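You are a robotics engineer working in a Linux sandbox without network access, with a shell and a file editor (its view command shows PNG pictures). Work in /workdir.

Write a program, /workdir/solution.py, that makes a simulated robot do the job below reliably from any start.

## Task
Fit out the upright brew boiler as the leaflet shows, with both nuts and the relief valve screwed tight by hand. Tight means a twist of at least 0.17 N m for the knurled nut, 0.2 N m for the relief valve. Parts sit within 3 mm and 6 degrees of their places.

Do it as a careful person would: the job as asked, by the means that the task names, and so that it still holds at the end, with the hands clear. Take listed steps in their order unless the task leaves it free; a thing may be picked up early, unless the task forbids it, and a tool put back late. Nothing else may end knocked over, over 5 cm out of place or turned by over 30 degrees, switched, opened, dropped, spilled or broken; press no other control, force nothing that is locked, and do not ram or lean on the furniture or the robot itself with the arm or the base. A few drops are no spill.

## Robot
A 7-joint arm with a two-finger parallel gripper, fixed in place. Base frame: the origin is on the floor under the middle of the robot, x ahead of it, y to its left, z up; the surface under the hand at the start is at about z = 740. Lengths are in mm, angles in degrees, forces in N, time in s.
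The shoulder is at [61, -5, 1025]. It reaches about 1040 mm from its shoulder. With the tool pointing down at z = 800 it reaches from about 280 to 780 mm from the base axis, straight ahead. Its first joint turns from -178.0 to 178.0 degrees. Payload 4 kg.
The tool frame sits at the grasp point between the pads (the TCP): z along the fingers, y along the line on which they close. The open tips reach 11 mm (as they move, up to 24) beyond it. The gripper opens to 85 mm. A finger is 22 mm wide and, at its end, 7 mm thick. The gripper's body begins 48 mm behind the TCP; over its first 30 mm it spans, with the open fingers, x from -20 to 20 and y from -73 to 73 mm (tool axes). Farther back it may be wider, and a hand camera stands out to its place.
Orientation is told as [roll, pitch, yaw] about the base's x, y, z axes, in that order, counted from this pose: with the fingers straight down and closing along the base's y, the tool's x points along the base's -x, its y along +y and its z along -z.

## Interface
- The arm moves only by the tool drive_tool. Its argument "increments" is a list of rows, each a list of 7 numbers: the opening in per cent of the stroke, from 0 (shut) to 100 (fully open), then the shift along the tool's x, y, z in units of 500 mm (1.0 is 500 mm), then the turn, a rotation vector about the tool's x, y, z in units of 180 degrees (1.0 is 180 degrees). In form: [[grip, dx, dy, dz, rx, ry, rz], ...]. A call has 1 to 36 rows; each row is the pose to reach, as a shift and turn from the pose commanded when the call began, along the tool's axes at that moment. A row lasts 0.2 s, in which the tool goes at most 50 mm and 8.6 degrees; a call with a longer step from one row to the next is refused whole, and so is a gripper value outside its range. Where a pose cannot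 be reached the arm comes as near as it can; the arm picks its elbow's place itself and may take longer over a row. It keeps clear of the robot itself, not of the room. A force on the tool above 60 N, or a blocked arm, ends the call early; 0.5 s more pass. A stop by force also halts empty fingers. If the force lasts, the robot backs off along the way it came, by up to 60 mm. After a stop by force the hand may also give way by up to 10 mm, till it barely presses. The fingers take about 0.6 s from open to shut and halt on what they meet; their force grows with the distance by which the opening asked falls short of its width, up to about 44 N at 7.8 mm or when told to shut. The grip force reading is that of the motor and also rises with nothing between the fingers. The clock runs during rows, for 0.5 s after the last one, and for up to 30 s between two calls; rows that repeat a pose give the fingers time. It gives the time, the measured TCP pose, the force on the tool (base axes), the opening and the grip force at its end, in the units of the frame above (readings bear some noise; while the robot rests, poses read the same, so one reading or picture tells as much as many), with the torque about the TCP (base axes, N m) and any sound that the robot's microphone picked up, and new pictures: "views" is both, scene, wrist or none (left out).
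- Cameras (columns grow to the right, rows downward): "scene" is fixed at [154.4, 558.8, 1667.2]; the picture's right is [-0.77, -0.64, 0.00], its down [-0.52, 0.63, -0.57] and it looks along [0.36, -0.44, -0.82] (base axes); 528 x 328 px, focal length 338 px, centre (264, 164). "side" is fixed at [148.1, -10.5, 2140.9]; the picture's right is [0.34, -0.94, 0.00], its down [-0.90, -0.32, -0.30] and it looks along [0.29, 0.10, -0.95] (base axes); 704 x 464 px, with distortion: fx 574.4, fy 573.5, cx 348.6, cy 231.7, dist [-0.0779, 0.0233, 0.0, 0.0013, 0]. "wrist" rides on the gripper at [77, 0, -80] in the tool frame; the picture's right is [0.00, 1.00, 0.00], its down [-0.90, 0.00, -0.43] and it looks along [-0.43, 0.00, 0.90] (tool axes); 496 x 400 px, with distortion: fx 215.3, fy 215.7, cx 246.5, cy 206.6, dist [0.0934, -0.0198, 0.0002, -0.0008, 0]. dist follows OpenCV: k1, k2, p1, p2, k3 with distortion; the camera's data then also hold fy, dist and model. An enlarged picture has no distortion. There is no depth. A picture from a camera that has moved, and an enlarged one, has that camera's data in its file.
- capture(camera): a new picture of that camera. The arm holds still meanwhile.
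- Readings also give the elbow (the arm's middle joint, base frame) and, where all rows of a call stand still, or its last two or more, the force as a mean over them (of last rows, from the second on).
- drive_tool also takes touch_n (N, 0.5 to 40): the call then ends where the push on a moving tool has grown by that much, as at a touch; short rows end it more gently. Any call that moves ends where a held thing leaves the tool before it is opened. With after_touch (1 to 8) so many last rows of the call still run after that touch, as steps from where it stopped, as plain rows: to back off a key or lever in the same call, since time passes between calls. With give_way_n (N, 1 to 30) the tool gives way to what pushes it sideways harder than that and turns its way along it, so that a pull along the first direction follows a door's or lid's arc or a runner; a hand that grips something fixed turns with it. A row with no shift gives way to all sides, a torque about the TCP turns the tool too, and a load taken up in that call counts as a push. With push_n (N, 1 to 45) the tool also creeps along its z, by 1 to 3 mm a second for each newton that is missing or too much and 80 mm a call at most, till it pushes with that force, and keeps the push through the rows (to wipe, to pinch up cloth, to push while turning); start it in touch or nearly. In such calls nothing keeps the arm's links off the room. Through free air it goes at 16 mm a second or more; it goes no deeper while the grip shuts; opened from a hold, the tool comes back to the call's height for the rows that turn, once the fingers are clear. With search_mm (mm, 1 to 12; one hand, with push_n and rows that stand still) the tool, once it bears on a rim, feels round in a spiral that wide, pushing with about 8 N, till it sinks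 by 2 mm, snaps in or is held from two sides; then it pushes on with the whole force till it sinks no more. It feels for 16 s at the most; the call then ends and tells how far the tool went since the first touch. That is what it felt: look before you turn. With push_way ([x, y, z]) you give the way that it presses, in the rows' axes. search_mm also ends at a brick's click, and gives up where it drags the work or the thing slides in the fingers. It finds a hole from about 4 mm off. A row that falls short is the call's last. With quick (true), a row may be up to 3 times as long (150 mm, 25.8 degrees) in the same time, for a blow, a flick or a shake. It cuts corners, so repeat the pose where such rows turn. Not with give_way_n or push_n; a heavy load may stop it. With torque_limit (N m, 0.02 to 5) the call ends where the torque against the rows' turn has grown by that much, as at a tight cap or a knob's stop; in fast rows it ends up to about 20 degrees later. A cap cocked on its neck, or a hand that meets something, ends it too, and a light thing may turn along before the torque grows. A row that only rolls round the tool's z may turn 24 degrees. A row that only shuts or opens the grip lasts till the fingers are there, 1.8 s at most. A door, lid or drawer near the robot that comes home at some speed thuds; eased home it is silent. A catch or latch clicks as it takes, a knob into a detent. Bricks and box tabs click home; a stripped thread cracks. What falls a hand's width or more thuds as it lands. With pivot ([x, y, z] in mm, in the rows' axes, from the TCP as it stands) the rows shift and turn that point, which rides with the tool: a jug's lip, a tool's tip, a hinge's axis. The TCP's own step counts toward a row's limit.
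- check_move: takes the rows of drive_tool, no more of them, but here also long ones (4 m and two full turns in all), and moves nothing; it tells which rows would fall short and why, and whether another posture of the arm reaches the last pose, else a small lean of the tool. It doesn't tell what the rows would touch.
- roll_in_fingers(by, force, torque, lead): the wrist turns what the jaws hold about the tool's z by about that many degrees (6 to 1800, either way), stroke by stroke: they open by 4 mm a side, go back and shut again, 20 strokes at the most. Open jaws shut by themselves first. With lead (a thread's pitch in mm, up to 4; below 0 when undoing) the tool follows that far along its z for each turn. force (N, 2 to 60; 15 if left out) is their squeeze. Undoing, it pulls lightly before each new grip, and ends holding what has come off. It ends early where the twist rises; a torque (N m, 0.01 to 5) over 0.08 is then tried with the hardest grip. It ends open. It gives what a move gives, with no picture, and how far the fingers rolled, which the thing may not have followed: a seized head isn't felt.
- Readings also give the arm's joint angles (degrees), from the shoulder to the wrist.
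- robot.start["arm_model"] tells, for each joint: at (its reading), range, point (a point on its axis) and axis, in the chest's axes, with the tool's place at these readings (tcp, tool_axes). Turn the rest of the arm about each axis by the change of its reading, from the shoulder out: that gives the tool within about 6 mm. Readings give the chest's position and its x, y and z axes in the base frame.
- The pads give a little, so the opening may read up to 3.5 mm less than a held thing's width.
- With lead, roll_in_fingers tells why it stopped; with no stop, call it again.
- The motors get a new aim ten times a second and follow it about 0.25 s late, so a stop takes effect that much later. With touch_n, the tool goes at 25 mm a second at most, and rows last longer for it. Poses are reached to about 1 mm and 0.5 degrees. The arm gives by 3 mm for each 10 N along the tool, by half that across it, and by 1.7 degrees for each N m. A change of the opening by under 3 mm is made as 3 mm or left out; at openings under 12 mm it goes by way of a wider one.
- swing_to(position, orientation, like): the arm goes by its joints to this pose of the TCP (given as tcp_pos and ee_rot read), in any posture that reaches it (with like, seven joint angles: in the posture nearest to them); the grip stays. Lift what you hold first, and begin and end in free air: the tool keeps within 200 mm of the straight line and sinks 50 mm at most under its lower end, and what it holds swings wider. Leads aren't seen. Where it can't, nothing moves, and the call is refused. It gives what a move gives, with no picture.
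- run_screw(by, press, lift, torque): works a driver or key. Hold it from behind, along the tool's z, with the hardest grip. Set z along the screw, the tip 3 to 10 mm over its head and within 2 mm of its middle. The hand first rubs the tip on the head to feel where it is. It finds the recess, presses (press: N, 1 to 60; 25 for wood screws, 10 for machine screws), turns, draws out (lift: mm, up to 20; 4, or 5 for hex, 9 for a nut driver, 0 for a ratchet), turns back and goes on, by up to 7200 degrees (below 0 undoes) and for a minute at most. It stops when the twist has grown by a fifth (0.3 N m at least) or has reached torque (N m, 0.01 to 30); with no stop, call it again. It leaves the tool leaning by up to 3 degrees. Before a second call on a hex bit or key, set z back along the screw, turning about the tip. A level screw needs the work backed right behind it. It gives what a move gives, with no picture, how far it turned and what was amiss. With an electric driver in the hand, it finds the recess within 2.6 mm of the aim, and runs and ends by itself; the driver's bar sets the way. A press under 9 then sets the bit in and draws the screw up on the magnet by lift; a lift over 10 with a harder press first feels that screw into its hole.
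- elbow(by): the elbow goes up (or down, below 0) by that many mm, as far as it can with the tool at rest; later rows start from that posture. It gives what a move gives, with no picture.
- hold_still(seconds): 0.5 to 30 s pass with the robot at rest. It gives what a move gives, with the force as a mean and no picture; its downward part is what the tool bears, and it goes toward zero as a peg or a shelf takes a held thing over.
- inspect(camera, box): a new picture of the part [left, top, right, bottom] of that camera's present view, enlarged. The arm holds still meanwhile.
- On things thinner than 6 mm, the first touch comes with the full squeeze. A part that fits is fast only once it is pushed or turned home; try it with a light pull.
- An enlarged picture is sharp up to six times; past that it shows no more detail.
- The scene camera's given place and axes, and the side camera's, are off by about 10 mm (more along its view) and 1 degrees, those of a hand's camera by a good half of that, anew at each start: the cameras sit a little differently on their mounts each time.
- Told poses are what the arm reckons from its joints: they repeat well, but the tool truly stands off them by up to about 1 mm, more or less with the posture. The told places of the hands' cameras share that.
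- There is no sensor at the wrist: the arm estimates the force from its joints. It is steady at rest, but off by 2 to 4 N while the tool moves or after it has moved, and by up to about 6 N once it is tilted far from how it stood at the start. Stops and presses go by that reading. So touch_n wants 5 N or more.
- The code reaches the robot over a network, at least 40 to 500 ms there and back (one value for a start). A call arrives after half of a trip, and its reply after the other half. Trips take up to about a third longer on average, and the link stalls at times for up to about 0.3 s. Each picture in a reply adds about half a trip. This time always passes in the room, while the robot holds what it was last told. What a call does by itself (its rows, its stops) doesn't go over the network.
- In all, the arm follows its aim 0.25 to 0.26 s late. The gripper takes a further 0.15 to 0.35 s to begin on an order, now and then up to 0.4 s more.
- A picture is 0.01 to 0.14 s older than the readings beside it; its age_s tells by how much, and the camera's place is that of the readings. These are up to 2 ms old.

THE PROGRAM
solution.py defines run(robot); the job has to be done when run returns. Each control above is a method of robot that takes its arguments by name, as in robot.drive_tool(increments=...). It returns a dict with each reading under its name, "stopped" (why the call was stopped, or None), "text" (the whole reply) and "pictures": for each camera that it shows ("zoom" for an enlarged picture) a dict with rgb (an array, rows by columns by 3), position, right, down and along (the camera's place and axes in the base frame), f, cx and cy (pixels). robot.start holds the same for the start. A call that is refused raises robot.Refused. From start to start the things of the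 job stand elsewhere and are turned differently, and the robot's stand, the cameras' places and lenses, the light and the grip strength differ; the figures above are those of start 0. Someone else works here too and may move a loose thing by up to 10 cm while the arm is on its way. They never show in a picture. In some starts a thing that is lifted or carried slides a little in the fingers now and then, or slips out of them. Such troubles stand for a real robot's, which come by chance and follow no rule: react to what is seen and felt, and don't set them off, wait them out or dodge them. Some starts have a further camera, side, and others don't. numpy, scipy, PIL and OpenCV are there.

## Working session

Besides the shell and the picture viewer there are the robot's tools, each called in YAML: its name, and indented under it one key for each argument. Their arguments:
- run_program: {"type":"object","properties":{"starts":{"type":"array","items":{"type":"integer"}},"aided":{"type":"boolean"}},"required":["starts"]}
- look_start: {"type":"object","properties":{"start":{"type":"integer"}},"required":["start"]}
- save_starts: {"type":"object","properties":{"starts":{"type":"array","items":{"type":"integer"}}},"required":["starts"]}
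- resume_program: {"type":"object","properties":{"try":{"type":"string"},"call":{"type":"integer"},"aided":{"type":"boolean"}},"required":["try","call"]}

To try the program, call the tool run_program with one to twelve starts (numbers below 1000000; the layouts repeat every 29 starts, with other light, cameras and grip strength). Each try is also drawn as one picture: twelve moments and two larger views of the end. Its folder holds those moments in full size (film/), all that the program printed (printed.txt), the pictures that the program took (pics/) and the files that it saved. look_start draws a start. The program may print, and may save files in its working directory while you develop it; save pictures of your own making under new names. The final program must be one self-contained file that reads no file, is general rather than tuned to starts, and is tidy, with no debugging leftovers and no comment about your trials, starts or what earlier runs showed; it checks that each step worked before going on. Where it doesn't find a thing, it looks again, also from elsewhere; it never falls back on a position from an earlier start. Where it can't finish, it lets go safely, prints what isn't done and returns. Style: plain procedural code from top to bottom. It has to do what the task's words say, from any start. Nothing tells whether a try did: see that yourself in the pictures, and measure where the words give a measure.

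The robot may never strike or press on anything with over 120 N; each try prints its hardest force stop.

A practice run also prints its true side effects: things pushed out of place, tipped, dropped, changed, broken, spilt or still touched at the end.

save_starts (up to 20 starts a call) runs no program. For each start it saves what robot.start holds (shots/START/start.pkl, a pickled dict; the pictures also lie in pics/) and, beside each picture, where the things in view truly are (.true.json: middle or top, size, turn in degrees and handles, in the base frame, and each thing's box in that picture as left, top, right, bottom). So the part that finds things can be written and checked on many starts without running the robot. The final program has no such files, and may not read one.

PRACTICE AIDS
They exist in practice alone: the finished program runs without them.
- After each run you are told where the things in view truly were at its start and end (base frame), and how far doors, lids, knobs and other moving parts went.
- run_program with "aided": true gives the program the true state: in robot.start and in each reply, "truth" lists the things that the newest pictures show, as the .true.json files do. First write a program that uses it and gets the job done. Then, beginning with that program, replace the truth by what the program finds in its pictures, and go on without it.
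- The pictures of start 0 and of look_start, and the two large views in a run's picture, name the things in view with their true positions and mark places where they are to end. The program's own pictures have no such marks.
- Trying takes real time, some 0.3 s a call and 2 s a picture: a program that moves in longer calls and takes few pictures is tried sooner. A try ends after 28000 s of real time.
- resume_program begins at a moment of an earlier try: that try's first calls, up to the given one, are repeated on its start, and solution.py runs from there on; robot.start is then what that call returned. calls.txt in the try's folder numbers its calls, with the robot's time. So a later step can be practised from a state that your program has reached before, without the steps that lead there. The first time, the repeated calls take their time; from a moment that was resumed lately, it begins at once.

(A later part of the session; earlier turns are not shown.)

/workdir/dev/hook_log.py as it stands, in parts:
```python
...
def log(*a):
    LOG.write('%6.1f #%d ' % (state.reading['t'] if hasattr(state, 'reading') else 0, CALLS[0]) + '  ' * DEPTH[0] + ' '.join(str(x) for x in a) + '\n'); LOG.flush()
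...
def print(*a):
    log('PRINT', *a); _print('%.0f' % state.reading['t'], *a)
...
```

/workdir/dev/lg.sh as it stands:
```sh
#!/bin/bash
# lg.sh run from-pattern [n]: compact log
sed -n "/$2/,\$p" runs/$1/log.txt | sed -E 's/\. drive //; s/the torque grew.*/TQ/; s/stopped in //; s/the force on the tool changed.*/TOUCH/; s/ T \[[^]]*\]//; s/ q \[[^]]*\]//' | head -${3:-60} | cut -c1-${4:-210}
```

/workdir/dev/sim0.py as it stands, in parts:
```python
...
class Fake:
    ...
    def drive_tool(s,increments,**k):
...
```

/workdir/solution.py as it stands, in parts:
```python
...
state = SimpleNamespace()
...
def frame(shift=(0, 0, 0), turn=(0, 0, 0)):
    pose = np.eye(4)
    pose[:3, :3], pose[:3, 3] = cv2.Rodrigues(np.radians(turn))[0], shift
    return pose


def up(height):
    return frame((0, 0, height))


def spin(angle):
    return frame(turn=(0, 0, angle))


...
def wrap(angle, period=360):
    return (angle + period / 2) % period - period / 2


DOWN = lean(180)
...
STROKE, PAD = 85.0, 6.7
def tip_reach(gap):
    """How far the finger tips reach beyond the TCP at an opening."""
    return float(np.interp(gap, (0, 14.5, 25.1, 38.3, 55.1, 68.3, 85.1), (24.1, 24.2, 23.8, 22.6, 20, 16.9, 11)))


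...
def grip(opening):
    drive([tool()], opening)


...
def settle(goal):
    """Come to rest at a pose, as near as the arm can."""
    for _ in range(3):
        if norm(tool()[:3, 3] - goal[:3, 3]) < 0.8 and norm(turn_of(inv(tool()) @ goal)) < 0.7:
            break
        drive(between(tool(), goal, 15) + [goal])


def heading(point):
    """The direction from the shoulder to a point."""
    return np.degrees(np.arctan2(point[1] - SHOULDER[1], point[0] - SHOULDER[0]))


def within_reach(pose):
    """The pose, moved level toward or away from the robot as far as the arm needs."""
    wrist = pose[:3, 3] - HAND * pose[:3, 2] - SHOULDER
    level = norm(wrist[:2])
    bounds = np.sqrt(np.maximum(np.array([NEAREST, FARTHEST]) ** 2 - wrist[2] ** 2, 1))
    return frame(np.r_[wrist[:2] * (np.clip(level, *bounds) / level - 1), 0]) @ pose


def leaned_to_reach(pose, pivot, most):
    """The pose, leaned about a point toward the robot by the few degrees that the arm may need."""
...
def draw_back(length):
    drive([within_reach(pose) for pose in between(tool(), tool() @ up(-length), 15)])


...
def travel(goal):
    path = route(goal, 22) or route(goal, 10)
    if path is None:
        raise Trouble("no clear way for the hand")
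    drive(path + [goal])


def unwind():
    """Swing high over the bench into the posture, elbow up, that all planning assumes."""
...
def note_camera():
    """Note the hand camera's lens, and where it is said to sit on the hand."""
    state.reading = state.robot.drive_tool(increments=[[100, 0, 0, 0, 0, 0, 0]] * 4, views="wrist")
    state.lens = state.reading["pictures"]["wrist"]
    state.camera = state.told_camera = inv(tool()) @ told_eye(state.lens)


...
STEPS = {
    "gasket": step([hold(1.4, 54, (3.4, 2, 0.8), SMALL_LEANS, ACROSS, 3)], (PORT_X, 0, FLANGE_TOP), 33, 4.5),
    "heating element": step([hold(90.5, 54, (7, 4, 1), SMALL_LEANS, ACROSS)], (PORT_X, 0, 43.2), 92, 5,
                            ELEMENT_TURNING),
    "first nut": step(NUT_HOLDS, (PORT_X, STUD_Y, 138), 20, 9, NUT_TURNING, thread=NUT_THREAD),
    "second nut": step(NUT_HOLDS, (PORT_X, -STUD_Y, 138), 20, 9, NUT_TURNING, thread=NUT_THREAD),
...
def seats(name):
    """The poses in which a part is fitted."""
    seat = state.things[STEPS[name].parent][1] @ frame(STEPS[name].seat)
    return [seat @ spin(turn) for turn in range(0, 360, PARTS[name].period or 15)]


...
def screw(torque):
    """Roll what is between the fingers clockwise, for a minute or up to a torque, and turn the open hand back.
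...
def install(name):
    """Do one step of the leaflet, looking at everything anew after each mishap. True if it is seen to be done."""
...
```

run_program:
  starts: [0,19,9,15,4,6]
  aided: true

```text
start 0: the program ran to its end; ended at 891 s after 292 calls; force stops 0; side effects: none; picture: runs/018_start0/film.png
truly, at the start (base frame, mm): upright brew boiler middle [588.0, 162.0, 816.0], turned 21.0 degrees; flange gasket middle [574.0, 465.0, 757.0], turned -77.0 degrees; coiled heating element middle [607.0, -189.0, 790.0], turned 31.0 degrees; thermostat probe middle [628.0, -14.0, 787.0], turned -86.0 degrees; copper washer middle [591.0, 382.0, 757.0], turned -77.0 degrees; knurled nut middle [351.0, 418.0, 746.0], turned 62.0 degrees; knurled nut middle [393.0, 314.0, 746.0], turned 101.0 degrees; relief valve middle [586.0, 0.0, 760.0], turned -164.0 degrees; kitting board middle [587.0, -67.0, 790.0], turned -86.0 degrees
truly, at the end (base frame, mm): upright brew boiler middle [587.0, 161.0, 816.0], turned 21.0 degrees; flange gasket middle [567.0, 153.0, 867.0], turned 21.0 degrees; coiled heating element middle [566.0, 153.0, 833.0], turned 22.0 degrees; thermostat probe middle [566.0, 153.0, 869.0], turned -160.0 degrees; copper washer middle [625.0, 177.0, 869.0], turned -58.0 degrees; knurled nut middle [554.0, 187.0, 884.0], turned 65.0 degrees; knurled nut middle [580.0, 120.0, 884.0], turned 114.0 degrees; relief valve middle [625.0, 176.0, 895.0], turned 81.0 degrees; leaflet middle [858.0, 161.0, 873.0], turned -89.0 degrees; kitting board middle [586.0, -67.0, 790.0], turned -86.0 degrees; kitting board middle [542.0, 411.0, 748.0], turned -77.0 degrees
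891 The boiler is fitted out.

start 19: the program ran to its end; ended at 1181 s after 376 calls; force stops 0; side effects: none; picture: runs/018_start19/film.png
truly, at the start (base frame, mm): upright brew boiler middle [734.0, 108.0, 816.0], turned -23.0 degrees; flange gasket middle [704.0, 355.0, 757.0], turned -90.0 degrees; coiled heating element middle [557.0, 19.0, 790.0], turned 160.0 degrees; thermostat probe middle [748.0, -204.0, 787.0], turned -126.0 degrees; copper washer middle [701.0, 270.0, 757.0], turned -90.0 degrees; knurled nut middle [567.0, 439.0, 746.0], turned -14.0 degrees; knurled nut middle [481.0, 284.0, 746.0], turned -128.0 degrees; relief valve middle [634.0, -147.0, 760.0], turned -24.0 degrees; kitting board middle [660.0, 310.0, 748.0], turned -90.0 degrees
truly, at the end (base frame, mm): upright brew boiler middle [734.0, 107.0, 816.0], turned -23.0 degrees; flange gasket middle [713.0, 116.0, 867.0], turned -23.0 degrees; coiled heating element middle [713.0, 116.0, 833.0], turned 157.0 degrees; thermostat probe middle [714.0, 116.0, 869.0], turned -142.0 degrees; copper washer middle [772.0, 91.0, 869.0], turned 167.0 degrees; knurled nut middle [727.0, 149.0, 884.0], turned -155.0 degrees; knurled nut middle [699.0, 83.0, 884.0], turned 18.0 degrees; relief valve middle [772.0, 91.0, 895.0], turned 97.0 degrees; leaflet middle [975.0, 77.0, 873.0], turned -87.0 degrees; kitting board middle [660.0, 310.0, 748.0], turned -90.0 degrees; kitting board middle [683.0, -218.0, 790.0], turned -126.0 degrees
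136 Trouble with the heating element: the fingers did not close on the heating element.
228 Trouble with the heating element: no clear way for the hand.
1181 The boiler is fitted out.

start 9: the program ran to its end; ended at 1127 s after 328 calls; force stops 0; side effects: none; picture: runs/018_start9/film.png
truly, at the start (base frame, mm): upright brew boiler middle [708.0, -25.0, 816.0], turned -98.0 degrees; flange gasket middle [740.0, 299.0, 757.0], turned -99.0 degrees; coiled heating element middle [735.0, -270.0, 762.0], turned -115.0 degrees; thermostat probe middle [622.0, -200.0, 787.0], turned -86.0 degrees; copper washer middle [725.0, 215.0, 757.0], turned -99.0 degrees; knurled nut middle [552.0, 265.0, 746.0], turned 28.0 degrees; knurled nut middle [625.0, 106.0, 746.0], turned 128.0 degrees; relief valve middle [583.0, -220.0, 760.0], turned 102.0 degrees; kitting board middle [581.0, -253.0, 790.0], turned -86.0 degrees
truly, at the end (base frame, mm): upright brew boiler middle [707.0, -25.0, 816.0], turned -98.0 degrees; flange gasket middle [711.0, -3.0, 867.0], turned -98.0 degrees; coiled heating element middle [710.0, -3.0, 833.0], turned -98.0 degrees; thermostat probe middle [710.0, -3.0, 869.0], turned -56.0 degrees; copper washer middle [702.0, -66.0, 869.0], turned 135.0 degrees; knurled nut middle [746.0, -8.0, 884.0], turned -6.0 degrees; knurled nut middle [675.0, 2.0, 884.0], turned 34.0 degrees; relief valve middle [701.0, -66.0, 895.0], turned 19.0 degrees; kitting board middle [581.0, -253.0, 790.0], turned -86.0 degrees; leaflet middle [991.0, 49.0, 873.0], turned -85.0 degrees
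1127 The boiler is fitted out.

start 15: the program ran to its end; ended at 915 s after 276 calls; force stops 0; side effects: none; picture: runs/018_start15/film.png
truly, at the start (base frame, mm): upright brew boiler middle [563.0, 42.0, 816.0], turned -50.0 degrees; flange gasket middle [619.0, 322.0, 757.0], turned -92.0 degrees; coiled heating element middle [769.0, -274.0, 790.0], turned -82.0 degrees; thermostat probe middle [684.0, -165.0, 787.0], turned -87.0 degrees; copper washer middle [613.0, 237.0, 757.0], turned -92.0 degrees; knurled nut middle [426.0, 338.0, 746.0], turned 103.0 degrees; knurled nut middle [473.0, 261.0, 752.0], turned 47.0 degrees; relief valve middle [641.0, -161.0, 760.0], turned -110.0 degrees; kitting board middle [574.0, 279.0, 748.0], turned -92.0 degrees
truly, at the end (base frame, mm): upright brew boiler middle [563.0, 42.0, 816.0], turned -50.0 degrees; flange gasket middle [549.0, 59.0, 867.0], turned -50.0 degrees; coiled heating element middle [548.0, 59.0, 833.0], turned -49.0 degrees; thermostat probe middle [548.0, 59.0, 869.0], turned 129.0 degrees; copper washer middle [589.0, 10.0, 869.0], turned -40.0 degrees; knurled nut middle [576.0, 82.0, 884.0], turned 56.0 degrees; knurled nut middle [521.0, 35.0, 884.0], turned -98.0 degrees; relief valve middle [589.0, 10.0, 895.0], turned 8.0 degrees; leaflet middle [866.0, 82.0, 873.0], turned -89.0 degrees; kitting board middle [642.0, -218.0, 790.0], turned -87.0 degrees; kitting board middle [574.0, 279.0, 748.0], turned -92.0 degrees
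915 The boiler is fitted out.

start 4: the program ran to its end; ended at 1155 s after 400 calls; force stops 0; side effects: none; picture: runs/018_start4/film.png
truly, at the start (base frame, mm): upright brew boiler middle [549.0, 161.0, 816.0], turned 33.0 degrees; flange gasket middle [674.0, 466.0, 757.0], turned -105.0 degrees; coiled heating element middle [614.0, -46.0, 798.0], turned -47.0 degrees; thermostat probe middle [663.0, -86.0, 787.0], turned -124.0 degrees; copper washer middle [649.0, 384.0, 757.0], turned -105.0 degrees; knurled nut middle [600.0, 392.0, 754.0], turned -60.0 degrees; knurled nut middle [438.0, 327.0, 746.0], turned -27.0 degrees; relief valve middle [513.0, -52.0, 759.0], turned 53.0 degrees
truly, at the end (base frame, mm): upright brew boiler middle [550.0, 161.0, 816.0], turned 33.0 degrees; flange gasket middle [531.0, 149.0, 867.0], turned 34.0 degrees; coiled heating element middle [531.0, 149.0, 833.0], turned -146.0 degrees; thermostat probe middle [532.0, 149.0, 869.0], turned 155.0 degrees; copper washer middle [584.0, 184.0, 869.0], turned -70.0 degrees; knurled nut middle [551.0, 119.0, 884.0], turned -40.0 degrees; knurled nut middle [512.0, 179.0, 884.0], turned 0.0 degrees; relief valve middle [584.0, 184.0, 895.0], turned 91.0 degrees; leaflet middle [872.0, 193.0, 873.0], turned -98.0 degrees; kitting board middle [620.0, 433.0, 748.0], turned -105.0 degrees; kitting board middle [597.0, -101.0, 790.0], turned -124.0 degrees
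469 Trouble with the second nut: the fingers did not close on the second nut.
1155 The boiler is fitted out.

start 6: the program ran to its end; ended at 865 s after 283 calls; force stops 0; side effects: none; picture: runs/018_start6/film.png
truly, at the start (base frame, mm): upright brew boiler middle [711.0, 19.0, 816.0], turned 2.0 degrees; flange gasket middle [616.0, 337.0, 757.0], turned -88.0 degrees; coiled heating element middle [541.0, 17.0, 790.0], turned 30.0 degrees; thermostat probe middle [778.0, -118.0, 787.0], turned -88.0 degrees; copper washer middle [616.0, 252.0, 757.0], turned -88.0 degrees; knurled nut middle [495.0, 295.0, 754.0], turned -177.0 degrees; knurled nut middle [609.0, 137.0, 746.0], turned -32.0 degrees; relief valve middle [737.0, -265.0, 757.0], turned 170.0 degrees; kitting board middle [574.0, 291.0, 748.0], turned -88.0 degrees
truly, at the end (base frame, mm): upright brew boiler middle [711.0, 20.0, 816.0], turned 2.0 degrees; flange gasket middle [688.0, 19.0, 867.0], turned -178.0 degrees; coiled heating element middle [688.0, 19.0, 833.0], turned 2.0 degrees; thermostat probe middle [688.0, 19.0, 869.0], turned -117.0 degrees; copper washer middle [751.0, 21.0, 869.0], turned -39.0 degrees; knurled nut middle [690.0, -17.0, 884.0], turned 170.0 degrees; knurled nut middle [687.0, 55.0, 884.0], turned -19.0 degrees; relief valve middle [752.0, 21.0, 895.0], turned 124.0 degrees; kitting board middle [735.0, -169.0, 790.0], turned -87.0 degrees; leaflet middle [977.0, 142.0, 873.0], turned -99.0 degrees; kitting board middle [574.0, 291.0, 748.0], turned -88.0 degrees
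864 The boiler is fitted out.
```

```bash
cd /workdir; cat > dev/rl.sh <<'E'
#!/bin/bash
for r in "$@"; do echo "== $r"; grep -E "roll_in|  grip |PRINT|> tighten" runs/$r/log.txt | sed -E "s/\{'by': 1080, 'force': 15, 'torque': ([0-9.]{3,5})[0-9]*, 'lead': 1\} \[[^]]*\] \[[^]]*\] \[[^]]*\] F \[[^]]*\]/\1/; s/the twist at the wrist rose to the torque asked for/STOP/; s/\.0//g; s/ +/ /g" | cut -c1-200; done
E
chmod +x dev/rl.sh; dev/rl.sh 018_start19 018_start9 018_start4 018_start0
```

```text
== 018_start19
 136.5 #68 PRINT Trouble with the heating element: the fingers did not close on the heating element.
 228.2 #114 PRINT Trouble with the heating element: no clear way for the hand.
 401.1 #197 > tighten first nut
 411 #202 . roll_in_fingers 0.23 None 970 6 
 411 #202 grip 0 truth [('boiler', [734, 107, 816], -23), ('ed nut', [728, 149, 887], -43), ('ed nut', [481, 284, 746], -128), (' valve', [634, -147, 760], -24)]
 484.9 #207 . roll_in_fingers 0.23 None 970 6 
 484.9 #207 grip 0.1 truth [('boiler', [734, 108, 816], -23), ('ed nut', [728, 149, 885], 74), ('ed nut', [481, 284, 746], -128), (' valve', [634, -147, 760], -24)]
 559.5 #213 . roll_in_fingers 0.23 STOP 214 3 
 559.5 #213 grip 0.1 truth [('boiler', [734, 108, 816], -23), ('ed nut', [727, 149, 884], -154), ('ed nut', [481, 284, 746], -128), (' valve', [634, -147, 760], -24)]
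 585.5 #217 . roll_in_fingers 0.205 STOP 58 4 
 585.5 #217 grip 0.1 truth [('boiler', [734, 108, 816], -23), ('ed nut', [727, 149, 884], -155), ('ed nut', [481, 284, 746], -128), (' valve', [634, -147, 760], -24)]
 646.5 #240 > tighten second nut
 658.2 #246 . roll_in_fingers 0.23 None 980 6 
 658.2 #246 grip 0 truth [('boiler', [734, 108, 816], -23), ('ed nut', [727, 149, 884], -155), ('ed nut', [699, 83, 887], 121), (' valve', [634, -147, 760], -24)]
 733.2 #252 . roll_in_fingers 0.23 None 970 6 
 733.2 #252 grip 0.1 truth [('boiler', [734, 108, 816], -23), ('ed nut', [727, 149, 884], -155), ('ed nut', [699, 83, 884], -133), (' valve', [634, -147, 760], -24)]
 805.8 #256 . roll_in_fingers 0.23 STOP 346 8 
 805.8 #256 grip 0.1 truth [('boiler', [734, 108, 816], -23), ('ed nut', [727, 149, 884], -155), ('ed nut', [699, 83, 884], 19), (' valve', [634, -147, 760], -24)]
 869 #259 . roll_in_fingers 0.205 STOP 2 2 
 869 #259 grip 0.1 truth [('boiler', [734, 108, 816], -23), ('ed nut', [727, 149, 884], -155), ('ed nut', [700, 83, 884], 19), (' valve', [634, -147, 760], -24)]
1029.4 #343 > tighten relief valve
1040.1 #350 . roll_in_fingers 0.26 None 960 6 
1040.1 #350 grip 0 truth [('boiler', [734, 107, 816], -23), ('ed nut', [727, 149, 884], -155), ('ed nut', [699, 83, 884], 18), (' valve', [771, 91, 897], -159)]
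1111.7 #354 . roll_in_fingers 0.26 STOP 443 5 
1111.7 #354 grip 0 truth [('boiler', [734, 107, 816], -23), ('ed nut', [727, 149, 884], -155), ('ed nut', [700, 83, 884], 18), (' valve', [772, 91, 895], 98)]
1157.5 #357 . roll_in_fingers 0.26 STOP 17 2 
1157.5 #357 grip 0.2 truth [('boiler', [734, 107, 816], -23), ('ed nut', [727, 149, 884], -155), ('ed nut', [699, 83, 884], 18), (' valve', [772, 91, 895], 97)]
1181 #365 PRINT The boiler is fitted out.
== 018_start9
 252.9 #118 > tighten first nut
 261.9 #123 . roll_in_fingers 0.23 None 970 6 
 261.9 #123 grip 0 truth [('boiler', [708, -25, 816], -98), ('ed nut', [746, -8, 887], 106), ('ed nut', [625, 106, 746], 128), (' valve', [583, -220, 760], 102)]
 335.8 #127 . roll_in_fingers 0.23 None 970 6 
 335.8 #127 grip 0 truth [('boiler', [708, -25, 816], -98), ('ed nut', [746, -8, 885], -146), ('ed nut', [625, 106, 746], 128), (' valve', [583, -220, 760], 102)]
 411.4 #132 . roll_in_fingers 0.23 STOP 214 3 
 411.4 #132 grip 0 truth [('boiler', [708, -25, 816], -98), ('ed nut', [746, -8, 884], -6), ('ed nut', [625, 106, 746], 128), (' valve', [583, -220, 760], 102)]
 435.6 #135 . roll_in_fingers 0.205 STOP 21 2 
 435.6 #135 grip 0 truth [('boiler', [708, -25, 816], -98), ('ed nut', [746, -8, 884], -6), ('ed nut', [625, 106, 746], 128), (' valve', [583, -220, 760], 102)]
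 488.3 #161 > tighten second nut
 496.5 #166 . roll_in_fingers 0.23 None 980 6 
 496.5 #166 grip 0 truth [('boiler', [707, -25, 816], -98), ('ed nut', [746, -8, 884], -6), ('ed nut', [675, 2, 887], 139), (' valve', [583, -220, 760], 102)]
 569.8 #170 . roll_in_fingers 0.23 None 980 6 
 569.8 #170 grip 0.2 truth [('boiler', [707, -25, 816], -98), ('ed nut', [746, -8, 884], -6), ('ed nut', [675, 2, 884], -125), (' valve', [583, -220, 760], 102)]
 647.4 #174 . roll_in_fingers 0.23 STOP 197 3 
 647.4 #174 grip 0 truth [('boiler', [707, -25, 816], -98), ('ed nut', [746, -8, 884], -6), ('ed nut', [675, 2, 884], 35), (' valve', [583, -220, 760], 102)]
 675.9 #180 . roll_in_fingers 0.205 STOP 2 2 
 675.9 #180 grip 0 truth [('boiler', [707, -25, 816], -98), ('ed nut', [746, -8, 884], -6), ('ed nut', [675, 2, 884], 34), (' valve', [583, -220, 760], 102)]
 889.5 #289 > tighten relief valve
 904.3 #294 . roll_in_fingers 0.26 None 950 6 
 904.3 #294 grip 0 truth [('boiler', [707, -25, 816], -98), ('ed nut', [746, -8, 884], -6), ('ed nut', [675, 2, 884], 34), (' valve', [702, -66, 897], 152)]
 981 #299 . roll_in_fingers 0.26 STOP 485 5 
 981 #299 grip 0.1 truth [('boiler', [707, -25, 816], -98), ('ed nut', [746, -8, 884], -6), ('ed nut', [675, 2, 884], 34), (' valve', [702, -66, 895], 22)]
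1030 #304 . roll_in_fingers 0.26 STOP 442 8 
1030 #304 grip 0 truth [('boiler', [707, -25, 816], -98), ('ed nut', [746, -8, 884], -6), ('ed nut', [675, 2, 884], 34), (' valve', [701, -66, 895], 19)]
1103.4 #308 . roll_in_fingers 0.235 STOP 22 2 
1103.4 #308 grip 0.1 truth [('boiler', [707, -25, 816], -98), ('ed nut', [746, -8, 884], -6), ('ed nut', [675, 2, 884], 34), (' valve', [701, -66, 895], 19)]
1127 #316 PRINT The boiler is fitted out.
== 018_start4
 248.1 #151 > tighten first nut
 256.6 #156 . roll_in_fingers 0.23 None 1020 6 
 256.6 #156 grip 0.1 truth [('boiler', [549, 161, 816], 33), ('ed nut', [600, 392, 754], -60), ('ed nut', [511, 179, 887], 67), (' valve', [513, -52, 759], 53)]
 330.6 #161 . roll_in_fingers 0.23 None 1020 6 
 330.6 #161 grip 0.1 truth [('boiler', [549, 161, 816], 33), ('ed nut', [600, 392, 754], -60), ('ed nut', [511, 179, 884], 128), (' valve', [513, -52, 759], 53)]
 406.6 #167 . roll_in_fingers 0.23 STOP 206 5 
 406.6 #167 grip 0 truth [('boiler', [549, 161, 816], 33), ('ed nut', [600, 392, 754], -60), ('ed nut', [511, 179, 884], 0), (' valve', [513, -52, 759], 53)]
 440.4 #171 . roll_in_fingers 0.205 STOP 11 2 
 440.4 #171 grip 0 truth [('boiler', [549, 161, 816], 33), ('ed nut', [600, 392, 754], -60), ('ed nut', [511, 179, 884], 0), (' valve', [513, -52, 759], 53)]
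 469.4 #187 PRINT Trouble with the second nut: the fingers did not close on the second nut.
 580.4 #261 > tighten second nut
 589 #266 . roll_in_fingers 0.23 None 1010 6 
 589 #266 grip 0.1 truth [('boiler', [549, 161, 816], 33), ('ed nut', [551, 119, 887], 37), ('ed nut', [511, 179, 884], 0), (' valve', [513, -52, 759], 53)]
 661.6 #270 . roll_in_fingers 0.23 None 1010 6 
 661.6 #270 grip 0 truth [('boiler', [549, 161, 816], 33), ('ed nut', [551, 119, 884], 101), ('ed nut', [511, 179, 884], 0), (' valve', [513, -52, 759], 53)]
 733.4 #274 . roll_in_fingers 0.23 STOP 350 6 
 733.4 #274 grip 0 truth [('boiler', [550, 161, 816], 33), ('ed nut', [551, 119, 884], -40), ('ed nut', [511, 179, 884], 0), (' valve', [513, -52, 759], 53)]
 781.4 #278 . roll_in_fingers 0.205 STOP 2 2 
 781.4 #278 grip 0 truth [('boiler', [550, 161, 816], 33), ('ed nut', [551, 119, 884], -40), ('ed nut', [511, 179, 884], 0), (' valve', [513, -52, 759], 53)]
 918 #363 > tighten relief valve
 925 #368 . roll_in_fingers 0.26 None 1000 6 
 925 #368 grip 0.1 truth [('boiler', [550, 162, 816], 33), ('ed nut', [551, 119, 884], -40), ('ed nut', [511, 180, 884], 0), (' valve', [584, 184, 897], 174)]
 995.9 #372 . roll_in_fingers 0.26 STOP 478 6 
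 995.9 #372 grip 0.1 truth [('boiler', [550, 162, 816], 33), ('ed nut', [551, 120, 884], -40), ('ed nut', [511, 180, 884], 0), (' valve', [584, 184, 895], 93)]
1045.1 #375 . roll_in_fingers 0.26 STOP 495 11 
1045.1 #375 grip 0 truth [('boiler', [550, 161, 816], 33), ('ed nut', [551, 119, 884], -40), ('ed nut', [512, 179, 884], 0), (' valve', [584, 184, 895], 91)]
1135.9 #380 . roll_in_fingers 0.235 STOP 2 2 
1135.9 #380 grip 0.1 truth [('boiler', [550, 161, 816], 33), ('ed nut', [551, 119, 884], -40), ('ed nut', [512, 179, 884], 0), (' valve', [584, 184, 895], 91)]
1155.2 #388 PRINT The boiler is fitted out.
== 018_start0
 176.2 #93 > tighten first nut
 180.7 #98 . roll_in_fingers 0.23 None 1010 6 
 180.7 #98 grip 0 truth [('boiler', [588, 162, 816], 21), ('ed nut', [554, 187, 887], 137), ('ed nut', [393, 314, 746], 101), (' valve', [586, 0, 760], -164)]
 254.6 #103 . roll_in_fingers 0.23 None 1010 6 
 254.6 #103 grip 0.1 truth [('boiler', [588, 162, 816], 21), ('ed nut', [554, 187, 884], -154), ('ed nut', [393, 314, 746], 101), (' valve', [586, 0, 760], -164)]
 329.9 #109 . roll_in_fingers 0.23 STOP 124 3 
 329.9 #109 grip 0 truth [('boiler', [587, 162, 816], 21), ('ed nut', [554, 187, 884], 68), ('ed nut', [393, 314, 746], 101), (' valve', [586, 0, 760], -164)]
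 349.7 #112 . roll_in_fingers 0.205 STOP 1 2 
 349.7 #112 grip 0 truth [('boiler', [587, 162, 816], 21), ('ed nut', [554, 187, 884], 65), ('ed nut', [393, 314, 746], 101), (' valve', [586, 0, 760], -164)]
 388.7 #135 > tighten second nut
 393.8 #140 . roll_in_fingers 0.23 None 1010 6 
 393.8 #140 grip 0.1 truth [('boiler', [587, 162, 816], 21), ('ed nut', [554, 187, 884], 65), ('ed nut', [580, 120, 887], -173), (' valve', [586, 0, 760], -164)]
 466.6 #144 . roll_in_fingers 0.23 None 1010 6 
 466.6 #144 grip 0.1 truth [('boiler', [587, 161, 816], 21), ('ed nut', [554, 187, 884], 65), ('ed nut', [580, 120, 884], -104), (' valve', [586, 0, 760], -164)]
 538.8 #148 . roll_in_fingers 0.23 STOP 124 3 
 538.8 #148 grip 0.2 truth [('boiler', [587, 161, 816], 21), ('ed nut', [554, 187, 884], 65), ('ed nut', [580, 120, 884], 116), (' valve', [586, 0, 760], -164)]
 559.5 #151 . roll_in_fingers 0.205 STOP 1 2 
 559.5 #151 grip 0.1 truth [('boiler', [587, 161, 816], 21), ('ed nut', [554, 187, 884], 65), ('ed nut', [580, 120, 884], 114), (' valve', [586, 0, 760], -164)]
 745.5 #258 > tighten relief valve
 752.9 #263 . roll_in_fingers 0.26 None 980 6 
 752.9 #263 grip 0.1 truth [('boiler', [587, 161, 816], 21), ('ed nut', [554, 187, 884], 65), ('ed nut', [580, 120, 884], 114), (' valve', [626, 176, 897], -178)]
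 825.7 #269 . roll_in_fingers 0.26 STOP 453 5 
 825.7 #269 grip 0 truth [('boiler', [587, 161, 816], 21), ('ed nut', [554, 187, 884], 65), ('ed nut', [580, 120, 884], 114), (' valve', [625, 176, 895], 77)]
 871 #273 . roll_in_fingers 0.26 STOP 2 2 
 871 #273 grip 0 truth [('boiler', [587, 161, 816], 21), ('ed nut', [554, 187, 884], 65), ('ed nut', [580, 120, 884], 114), (' valve', [625, 176, 895], 81)]
 890.9 #281 PRINT The boiler is fitted out.
```

```bash
cd /workdir && dev/lg.sh 018_start19 "> install heating" 24 220; echo ...; sed -n '/did not close/,/no clear way/p' runs/018_start19/log.txt | sed -E 's/\. drive //; s/ T \[[^]]*\]//; s/ q \[[^]]*\]//' | grep -v "snap\|g=85.0" | cut -c1-220
```

```text
 118.8 #57 > install heating element
 118.8 #57   > take heating element
 118.8 #57     < plan_grasp heating element parking None slant 6 goal [556.9  20.2 843.6] spare 12 flat 0 cpu 0.1
 118.8 #58     n=13 g=61.9  -> [529.8, -50.6, 950.6] [0.0, -6.0, -109.9] gap 62.9 F [2.2, -1.0, 0.8]  
 122.9 #59     snap 21
 122.9 #60     n=4 g=61.9  -> [562.9, 33.6, 941.4] [-0.1, -6.1, -109.9] gap 62.9 F [1.2, -0.5, 1.1]  
 124.9 #61     snap 22
 124.9 #61     < locate heating element [556.3  18.6 794. ] yaw 160.1 tilt 0.0 sure 0.65 truth [([557.0, 19.0, 790.0], 160.0, 0)] cpu 0.6
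 124.9 #61     < plan_grasp heating element parking None slant 6 goal [556.8  19.9 843.6] spare 12 flat 0 cpu 0.1
 124.9 #61     > pick heating element
 124.9 #62       n=1 g=66.0  -> [562.8, 33.2, 941.4] [-0.1, -6.0, -110.4] gap 65.7 F [0.5, 0.4, 2.2]  
 127.6 #63       n=3 g=66.0  -> [558.8, 24.0, 894.4] [-0.1, -6.1, -109.9] gap 65.7 F [0.2, -1.4, 1.7]  
 129.2 #64       n=4 g=66.0  -> [556.7, 22.5, 861.9] [0.4, -6.1, -110.0] gap 65.7 F [2.2, -0.7, 3.1]  
 130.7 #65       n=2 g=66.0  -> [558.1, 22.2, 861.3] [-0.1, -6.1, -109.9] gap 65.7 F [3.1, 0.4, 1.9]  
 132.0 #66       n=2 g=66.0  -> [557.7, 21.1, 861.1] [-0.1, -6.1, -109.9] gap 65.7 F [2.7, -0.7, 2.2]  
 133.2 #67       n=5 g=66.0 {'touch_n': 8} -> [556.4, 19.1, 843.7] [-0.2, -5.6, -109.9] gap 65.7 F [3.2, -0.6, 1.6]  
 135.0 #68       n=1 g=0.0  -> [556.5, 19.5, 844.2] [-0.1, -5.6, -109.9] gap 0.0 F [2.7, -1.4, 0.6]  
 136.5 #68   PRINT Trouble with the heating element: the fingers did not close on the heating element.
 136.5 #68   > recover 
 136.5 #69     n=1 g=10.0  -> [556.5, 19.5, 844.2] [-0.1, -5.6, -109.9] gap 9.9 F [2.7, -1.4, 0.6]  
 138.0 #70     n=6 g=10.0  -> [556.3, 19.5, 904.2] [-0.1, -5.5, -109.9] gap 9.9 F [3.0, -0.9, 1.6]  
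 140.0 #70   > survey heating element
 140.0 #71     n=1 g=85.0  -> [556.3, 19.5, 903.7] [-0.1, -5.6, -109.9] gap 85.2 F [3.0, -0.9, 1.6]  
 141.8 #72     n=10 g=85.0  -> [489.9, -219.5, 1070.6] [0.2, -0.3, -83.7] gap 85.2 F [1.6, -1.1, 2.0]  
...
 136.5 #68   PRINT Trouble with the heating element: the fingers did not close on the heating element.
 136.5 #68   > recover 
 136.5 #69     n=1 g=10.0  -> [556.5, 19.5, 844.2] [-0.1, -5.6, -109.9] gap 9.9 F [2.7, -1.4, 0.6]  
 138.0 #70     n=6 g=10.0  -> [556.3, 19.5, 904.2] [-0.1, -5.5, -109.9] gap 9.9 F [3.0, -0.9, 1.6]  
 140.0 #70   > survey heating element
 171.9 #91     < track_boiler True [734.  106.7 739.8] yaw -22.7 tilt 0.2 truth [([734.0, 108.0, 816.0], -23.0, 0)] cpu 0.3
 171.9 #91     < locate heating element [553.4 117.  763.9] yaw -133.3 tilt 82.8 sure 0.52 truth [([557.0, 119.0, 762.0], -88.0, 83)] cpu 4.2
 171.9 #91     < locate thermostat probe [ 749.  -203.2  786.4] yaw -13.0 tilt 3.2 sure 0.62 truth [([748.0, -204.0, 787.0], -126.0, 0)] cpu 0.7
 171.9 #91     < locate relief valve [ 633.9 -146.3  760.4] yaw -83.1 tilt 92.8 sure 0.66 truth [([634.0, -147.0, 760.0], -24.0, 93)] cpu 3.5
 171.9 #91     < locate first nut [480.4 283.1 746. ] yaw -3.9 tilt 0.0 sure 0.86 truth [([567.0, 439.0, 746.0], -14.0, 0), ([481.0, 284.0, 746.0], -128.0, 0)] cpu 0.7
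 171.9 #91     < locate first nut [567.2 437.6 746. ] yaw 125.3 tilt 0.0 sure 0.86 truth [([567.0, 439.0, 746.0], -14.0, 0), ([481.0, 284.0, 746.0], -128.0, 0)] cpu 0.4
 171.9 #91     < locate copper washer [701.1 268.9 755.6] yaw 3.1 tilt 0.0 sure 0.88 truth [([701.0, 270.0, 757.0], -90.0, 0)] cpu 0.7
 171.9 #91   < survey 
        boiler [733.8 106.8 815.6] yaw -22.7 tilt 0.2
        gasket [713.2 115.4 867.1] yaw -22.7 tilt 0.2
        board 1 [660.3 309.6 748. ] yaw -90.0 tilt 0.0
        board 2 [ 682.5 -218.1  790. ] yaw -125.7 tilt 0.0
        leaflet [977.9  79.9 871.4] yaw -88.0 tilt 55.0
        heating element [553.4 117.  763.9] yaw -133.3 tilt 82.8
        thermostat probe [ 749.  -203.2  786.4] yaw -13.0 tilt 3.2
        relief valve [ 633.9 -146.3  760.4] yaw -83.1 tilt 92.8
        first nut [480.4 283.1 746. ] yaw -3.9 tilt 0.0
        second nut [567.2 437.6 746. ] yaw 125.3 tilt 0.0
        copper washer [701.1 268.9 755.6] yaw 3.1 tilt 0.0
 cam [ 5.9 -4.6  3.9] [-0.04, 0.62, -0.13] cpu 13.4
 171.9 #91   > take heating element
 171.9 #91     < plan_grasp heating element parking tilt 0 slant 19 goal [555.5 114.2 775.1] spare 12 flat 0 cpu 0.3
 191.8 #95     < locate heating element [553.8 117.3 762.3] yaw -134.4 tilt 83.0 sure 0.52 truth [([557.0, 119.0, 762.0], -88.0, 83)] cpu 0.7
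 191.8 #95     < plan_grasp heating element parking tilt 0 slant 20 goal [556.1 114.4 773.5] spare 12 flat 0 cpu 0.2
 191.8 #95     > pick heating element
 191.8 #96       n=1 g=44.5  -> [559.2, 70.3, 903.8] [16.9, -7.5, 29.6] gap 45.3 F [2.0, -1.3, 1.9]  
 194.5 #97       n=4 g=44.5  -> [558.3, 97.3, 821.5] [18.6, -6.9, 28.9] gap 45.3 F [3.0, -1.4, 1.5]  
 196.1 #98       n=4 g=44.5  -> [557.5, 107.7, 791.0] [18.5, -7.0, 29.4] gap 45.3 F [1.5, -2.1, 2.2]  
 197.7 #99       n=2 g=44.5  -> [556.5, 108.9, 791.3] [18.1, -7.4, 29.5] gap 45.3 F [1.9, -1.0, 3.0]  
 198.9 #100       n=2 g=44.5  -> [557.7, 108.1, 789.7] [18.9, -7.4, 29.4] gap 45.3 F [2.6, -0.3, 2.6]  
 200.1 #101       n=5 g=44.5 {'touch_n': 8} -> [555.4, 114.4, 773.7] [18.2, -7.3, 29.4] gap 45.3 F [4.2, -1.4, 3.3]  
 201.9 #102       n=1 g=0.0  -> [555.3, 114.0, 773.4] [18.2, -7.3, 29.4] gap 32.5 F [3.8, -1.7, 3.7]  
 203.8 #103       n=3 g=0.0  -> [555.7, 114.0, 808.7] [18.2, -7.3, 29.5] gap 32.5 F [2.5, 0.9, -3.3]  
 205.2 #103     > park heating element
 205.2 #104       held moved True [-0.6  0.4 -0.2] [ 0.   0.2 -0.1] world [554.4 117.5 797.6] yaw -134.1 tilt 82.9 truth [([557.0, 119.0, 797.0], -88.0, 83)]
 205.2 #105       n=36 g=0.0  -> [540.5, 504.0, 860.2] [-52.2, 54.6, -128.0] gap 32.5 F [4.6, -4.0, 0.3]  
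 214.4 #106       n=7 g=0.0  -> [546.9, 541.5, 815.4] [0.2, 74.5, -70.7] gap 32.5 F [3.6, -1.0, -0.6]  
 216.6 #107       held moved True [ 0.  -0.   0.5] [ 0.  -0.1 -0.1] world [543.  552.8 813. ] yaw 138.9 tilt 0.4 truth [([544.0, 552.0, 810.0], 139.0, 0)]
 216.6 #108       n=2 g=0.0  -> [547.9, 540.0, 804.9] [-1.3, 74.7, -72.2] gap 32.5 F [3.6, -2.0, -0.9]  
 218.9 #109       n=2 g=0.0  -> [547.7, 541.4, 805.0] [-0.4, 75.0, -71.2] gap 32.5 F [3.9, -1.5, 0.6]  
 220.1 #110       n=2 g=0.0  -> [548.5, 540.3, 803.9] [-0.4, 74.9, -71.8] gap 32.5 F [2.3, -0.2, -1.4]  
 221.3 #111       n=10 g=0.0 {'touch_n': 6} -> [548.2, 540.6, 795.6] [-0.3, 74.9, -71.6] gap 32.5 F [3.5, -1.1, 1.7] stopped in row 8: the force on the tool changed by as much as was asked; the commanded pose now lies on
 223.6 #112       n=1 g=40.5  -> [548.2, 540.6, 795.9] [-0.3, 74.9, -71.1] gap 40.9 F [3.4, -3.0, 2.9]  
 225.0 #113       n=1 g=56.5  -> [548.2, 540.6, 795.6] [-0.3, 74.9, -71.2] gap 56.7 F [3.4, -3.0, 2.9]  
 226.6 #114       n=4 g=56.5  -> [562.5, 498.6, 807.7] [-0.3, 74.9, -71.1] gap 56.7 F [4.4, -3.0, 4.6]  
 228.2 #114     < plan_grasp heating element parking None slant 12 goal [542.5 549.8 842.6] spare 12 flat 0 cpu 0.1
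 228.2 #114   PRINT Trouble with the heating element: no clear way for the hand.
```

```bash
cd /workdir && cat > dev/e4.py <<'E'

def vy(w='valve'):
    t = state.robot.capture(camera='wrist').get('truth') or []
    return [(x['centre'][2], x['yaw']) for x in t if w in x['name'] or 'boiler' in x['name']]
def tighten(name):
    thread, seat = STEPS[name].thread, seats(name)[0][:3, 3]
    tips = seat + (0, 0, thread.tips)
    start = frame(tips, (0, 0, heading(seat) + 270)) @ DOWN @ up(-tip_reach(thread.width))
    start = leaned_to_reach(start, tips + (0, 0, 4), 10)
    grip(thread.width + 9)
    travel(within_reach(start @ up(-25))); settle(start); print('placed', vy())
    for tq in (0.06, 0.06, 0.1, 0.14, 0.18, 0.2, 0.22, 0.24, 0.26, 0.26, 0.26, 0.26, 0.235, 0.235):
        settle(start); grip(thread.width - 3); a = vy()
        print(tq, a, screw(tq), vy())
    for k in range(5):
        settle(start @ spin(7 * k)); grip(0); a = vy(); T = state.reading['wrist_torque']; grip(32); print('regrip', a, vy(), T, state.reading['wrist_torque'])
    settle(start); draw_back(30)
def _run(robot):
    vars(state).update(robot=robot, reading=robot.start, calibrated=False, cast=None, opening=STROKE, held=None, width=0, things={}, fitted={})
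    unwind(); note_camera()
    for name in ('copper washer', 'relief valve'): install(name)
E
cat src/*.py dev/hook_log.py dev/e4.py > solution.py
```

```text
(no output)
```

run_program:
  starts: [0,1]
  aided: true

```text
start 0: the program ran to its end; ended at 551 s after 247 calls; force stops 0; side effects: none; picture: runs/019_start0/film.png
truly, at the start (base frame, mm): upright brew boiler middle [588.0, 162.0, 816.0], turned 21.0 degrees; flange gasket middle [574.0, 465.0, 757.0], turned -77.0 degrees; coiled heating element middle [607.0, -189.0, 790.0], turned 31.0 degrees; thermostat probe middle [628.0, -14.0, 787.0], turned -86.0 degrees; copper washer middle [591.0, 382.0, 757.0], turned -77.0 degrees; knurled nut middle [351.0, 418.0, 746.0], turned 62.0 degrees; knurled nut middle [393.0, 314.0, 746.0], turned 101.0 degrees; relief valve middle [586.0, 0.0, 760.0], turned -164.0 degrees; kitting board middle [587.0, -67.0, 790.0], turned -86.0 degrees
truly, at the end (base frame, mm): upright brew boiler middle [588.0, 162.0, 816.0], turned 21.0 degrees; flange gasket middle [574.0, 465.0, 757.0], turned -77.0 degrees; coiled heating element middle [607.0, -189.0, 790.0], turned 31.0 degrees; thermostat probe middle [628.0, -14.0, 787.0], turned -86.0 degrees; copper washer middle [626.0, 177.0, 869.0], turned -59.0 degrees; knurled nut middle [351.0, 418.0, 746.0], turned 62.0 degrees; knurled nut middle [393.0, 314.0, 746.0], turned 101.0 degrees; relief valve middle [626.0, 176.0, 895.0], turned 143.0 degrees; leaflet middle [858.0, 161.0, 873.0], turned -89.0 degrees; kitting board middle [587.0, -67.0, 790.0], turned -86.0 degrees; kitting board middle [542.0, 411.0, 748.0], turned -77.0 degrees
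231 placed [(816.0, 21.0), (900.0, 141.0)]
306 0.06 [(816.0, 21.0), (900.0, 141.0)] (990.0, False) [(816.0, 21.0), (897.0, -129.0)]
324 0.06 [(816.0, 21.0), (897.0, -129.0)] (79.0, True) [(816.0, 21.0), (896.0, 152.0)]
360 0.1 [(816.0, 21.0), (896.0, 152.0)] (350.0, True) [(816.0, 21.0), (895.0, 141.0)]
375 0.14 [(816.0, 21.0), (895.0, 141.0)] (2.0, True) [(816.0, 21.0), (895.0, 144.0)]
389 0.18 [(816.0, 21.0), (895.0, 144.0)] (2.0, True) [(816.0, 21.0), (895.0, 146.0)]
404 0.2 [(816.0, 21.0), (895.0, 146.0)] (2.0, True) [(816.0, 21.0), (895.0, 142.0)]
420 0.22 [(816.0, 21.0), (895.0, 142.0)] (2.0, True) [(816.0, 21.0), (895.0, 145.0)]
435 0.24 [(816.0, 21.0), (895.0, 145.0)] (2.0, True) [(816.0, 21.0), (895.0, 142.0)]
449 0.26 [(816.0, 21.0), (895.0, 142.0)] (8.0, True) [(816.0, 21.0), (895.0, 140.0)]
464 0.26 [(816.0, 21.0), (895.0, 140.0)] (8.0, True) [(816.0, 21.0), (895.0, 140.0)]
479 0.26 [(816.0, 21.0), (895.0, 140.0)] (2.0, True) [(816.0, 21.0), (895.0, 137.0)]
494 0.26 [(816.0, 21.0), (895.0, 137.0)] (0.0, True) [(816.0, 21.0), (895.0, 143.0)]
509 0.235 [(816.0, 21.0), (895.0, 143.0)] (8.0, True) [(816.0, 21.0), (895.0, 142.0)]
523 0.235 [(816.0, 21.0), (895.0, 142.0)] (7.0, True) [(816.0, 21.0), (895.0, 143.0)]
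527 regrip [(816.0, 21.0), (895.0, 143.0)] [(816.0, 21.0), (895.0, 143.0)] [0.22, 0.25, -0.07] [0.25, -0.11, 0.12]
533 regrip [(816.0, 21.0), (895.0, 143.0)] [(816.0, 21.0), (895.0, 143.0)] [-0.09, 0.03, 0.02] [-0.02, 0.2, 0.04]
537 regrip [(816.0, 21.0), (895.0, 143.0)] [(816.0, 21.0), (895.0, 143.0)] [0.16, -0.04, -0.1] [0.13, -0.1, 0.03]
542 regrip [(816.0, 21.0), (895.0, 143.0)] [(816.0, 21.0), (895.0, 143.0)] [0.05, -0.1, -0.14] [0.04, 0.08, -0.07]
545 regrip [(816.0, 21.0), (895.0, 143.0)] [(816.0, 21.0), (895.0, 143.0)] [0.05, 0.21, -0.03] [0.06, 0.03, -0.09]

start 1: the program ran to its end; ended at 509 s after 226 calls; force stops 0; side effects: none; picture: runs/019_start1/film.png
truly, at the start (base frame, mm): upright brew boiler middle [601.0, 154.0, 816.0], turned -60.0 degrees; flange gasket middle [629.0, 450.0, 757.0], turned -84.0 degrees; coiled heating element middle [723.0, -123.0, 790.0], turned -103.0 degrees; thermostat probe middle [638.0, -55.0, 787.0], turned -79.0 degrees; copper washer middle [636.0, 365.0, 757.0], turned -84.0 degrees; knurled nut middle [456.0, 539.0, 746.0], turned 103.0 degrees; knurled nut middle [500.0, 411.0, 754.0], turned -34.0 degrees; relief valve middle [447.0, -25.0, 752.0], turned -95.0 degrees; kitting board middle [604.0, -113.0, 790.0], turned -79.0 degrees
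truly, at the end (base frame, mm): upright brew boiler middle [601.0, 153.0, 816.0], turned -60.0 degrees; flange gasket middle [629.0, 450.0, 757.0], turned -84.0 degrees; coiled heating element middle [723.0, -123.0, 790.0], turned -103.0 degrees; thermostat probe middle [638.0, -55.0, 787.0], turned -79.0 degrees; copper washer middle [622.0, 118.0, 869.0], turned -138.0 degrees; knurled nut middle [456.0, 539.0, 746.0], turned 103.0 degrees; knurled nut middle [500.0, 411.0, 754.0], turned -34.0 degrees; relief valve middle [622.0, 118.0, 895.0], turned -6.0 degrees; leaflet middle [838.0, 290.0, 873.0], turned -86.0 degrees; kitting board middle [604.0, -113.0, 790.0], turned -79.0 degrees; kitting board middle [591.0, 400.0, 748.0], turned -84.0 degrees
191 placed [(816.0, -60.0), (900.0, 0.0)]
259 0.06 [(816.0, -60.0), (900.0, 0.0)] (820.0, False) [(816.0, -60.0), (897.0, -103.0)]
314 0.06 [(816.0, -60.0), (897.0, -103.0)] (592.0, True) [(816.0, -60.0), (895.0, 6.0)]
330 0.1 [(816.0, -60.0), (895.0, 6.0)] (1.0, True) [(816.0, -60.0), (895.0, -4.0)]
345 0.14 [(816.0, -60.0), (895.0, -4.0)] (0.0, True) [(816.0, -60.0), (895.0, -5.0)]
358 0.18 [(816.0, -60.0), (895.0, -5.0)] (0.0, True) [(816.0, -60.0), (895.0, -5.0)]
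372 0.2 [(816.0, -60.0), (895.0, -5.0)] (1.0, True) [(816.0, -60.0), (895.0, -5.0)]
386 0.22 [(816.0, -60.0), (895.0, -5.0)] (1.0, True) [(816.0, -60.0), (895.0, -5.0)]
400 0.24 [(816.0, -60.0), (895.0, -5.0)] (1.0, True) [(816.0, -60.0), (895.0, -6.0)]
413 0.26 [(816.0, -60.0), (895.0, -6.0)] (1.0, True) [(816.0, -60.0), (895.0, -6.0)]
426 0.26 [(816.0, -60.0), (895.0, -6.0)] (1.0, True) [(816.0, -60.0), (895.0, -6.0)]
440 0.26 [(816.0, -60.0), (895.0, -6.0)] (2.0, True) [(816.0, -60.0), (895.0, -6.0)]
453 0.26 [(816.0, -60.0), (895.0, -6.0)] (1.0, True) [(816.0, -60.0), (895.0, -6.0)]
466 0.235 [(816.0, -60.0), (895.0, -6.0)] (1.0, True) [(816.0, -60.0), (895.0, -6.0)]
480 0.235 [(816.0, -60.0), (895.0, -6.0)] (1.0, True) [(816.0, -60.0), (895.0, -6.0)]
484 regrip [(816.0, -60.0), (895.0, -6.0)] [(816.0, -60.0), (895.0, -6.0)] [0.32, 0.06, 0.09] [0.32, -0.14, 0.12]
487 regrip [(816.0, -60.0), (895.0, -6.0)] [(816.0, -60.0), (895.0, -6.0)] [0.1, 0.06, 0.07] [0.04, -0.2, 0.05]
492 regrip [(816.0, -60.0), (895.0, -6.0)] [(816.0, -60.0), (895.0, -6.0)] [0.11, 0.17, -0.09] [0.06, -0.13, 0.02]
497 regrip [(816.0, -60.0), (895.0, -6.0)] [(816.0, -60.0), (895.0, -6.0)] [0.11, -0.69, 0.06] [0.36, -0.21, 0.02]
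501 regrip [(816.0, -60.0), (895.0, -6.0)] [(816.0, -60.0), (895.0, -6.0)] [0.4, 0.14, 0.04] [0.41, -0.07, 0.03]
```

```bash
cd /workdir && cat > dev/e4.py <<'E'

def vy(w):
    t = state.robot.capture(camera='wrist').get('truth') or []
    return [x['yaw'] for x in t if (w in x['name'] or 'boiler' in x['name']) and x['centre'][2] > 800]
def tighten(name):
    thread, seat = STEPS[name].thread, seats(name)[0][:3, 3]; w = name.split()[-1]; R = state.robot
    tips = seat + (0, 0, thread.tips)
    start = frame(tips, (0, 0, heading(seat) + 270)) @ DOWN @ up(-tip_reach(thread.width))
    start = leaned_to_reach(start, tips + (0, 0, 4), 10)
    grip(thread.width + 9)
    travel(within_reach(start @ up(-25))); settle(start); print('placed', vy(w))
    for k in range(5):
        settle(start); grip(thread.width - 3); r = screw(0.06)
        print(r, vy(w))
        if r[1] and abs(wrap(vy(w)[1] - y0 if 0 else 0)) < 30 and k >= (2 if w == 'nut' else 1): break
    def tz(g):
        a = [R.hold_still(seconds=0.5)['wrist_torque'][2] for _ in range(2)] + [R.hold_still(seconds=3)['wrist_torque'][2] for _ in range(2)]
        state.reading = R.drive_tool(increments=[[g, 0, 0, 0, 0, 0, 0]] * 6)
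        return a + [state.reading['wrist_torque'][2]]
    settle(start); print('open', tz(state.opening / .85)); grip(0); print('shut', state.reading['gripper_force'], tz(0), vy(w))
    for k in range(11):
        r = R.drive_tool(increments=[[0, 0, 0, 0, 0, 0, 2.5 / 180]] * 3)
        print(k, r['ee_rot'][2], r['wrist_torque'][2], tz(0), vy(w))
    grip(32); print('open', tz(32 / .85), vy(w))
    settle(start); draw_back(30)
def _run(robot):
    vars(state).update(robot=robot, reading=robot.start, calibrated=False, cast=None, opening=STROKE, held=None, width=0, things={}, fitted={})
    unwind(); note_camera()
    for name in ('gasket', 'heating element', 'first nut', 'copper washer', 'relief valve'): install(name)
E
cat src/*.py dev/hook_log.py dev/e4.py > solution.py
```

```text
(no output)
```

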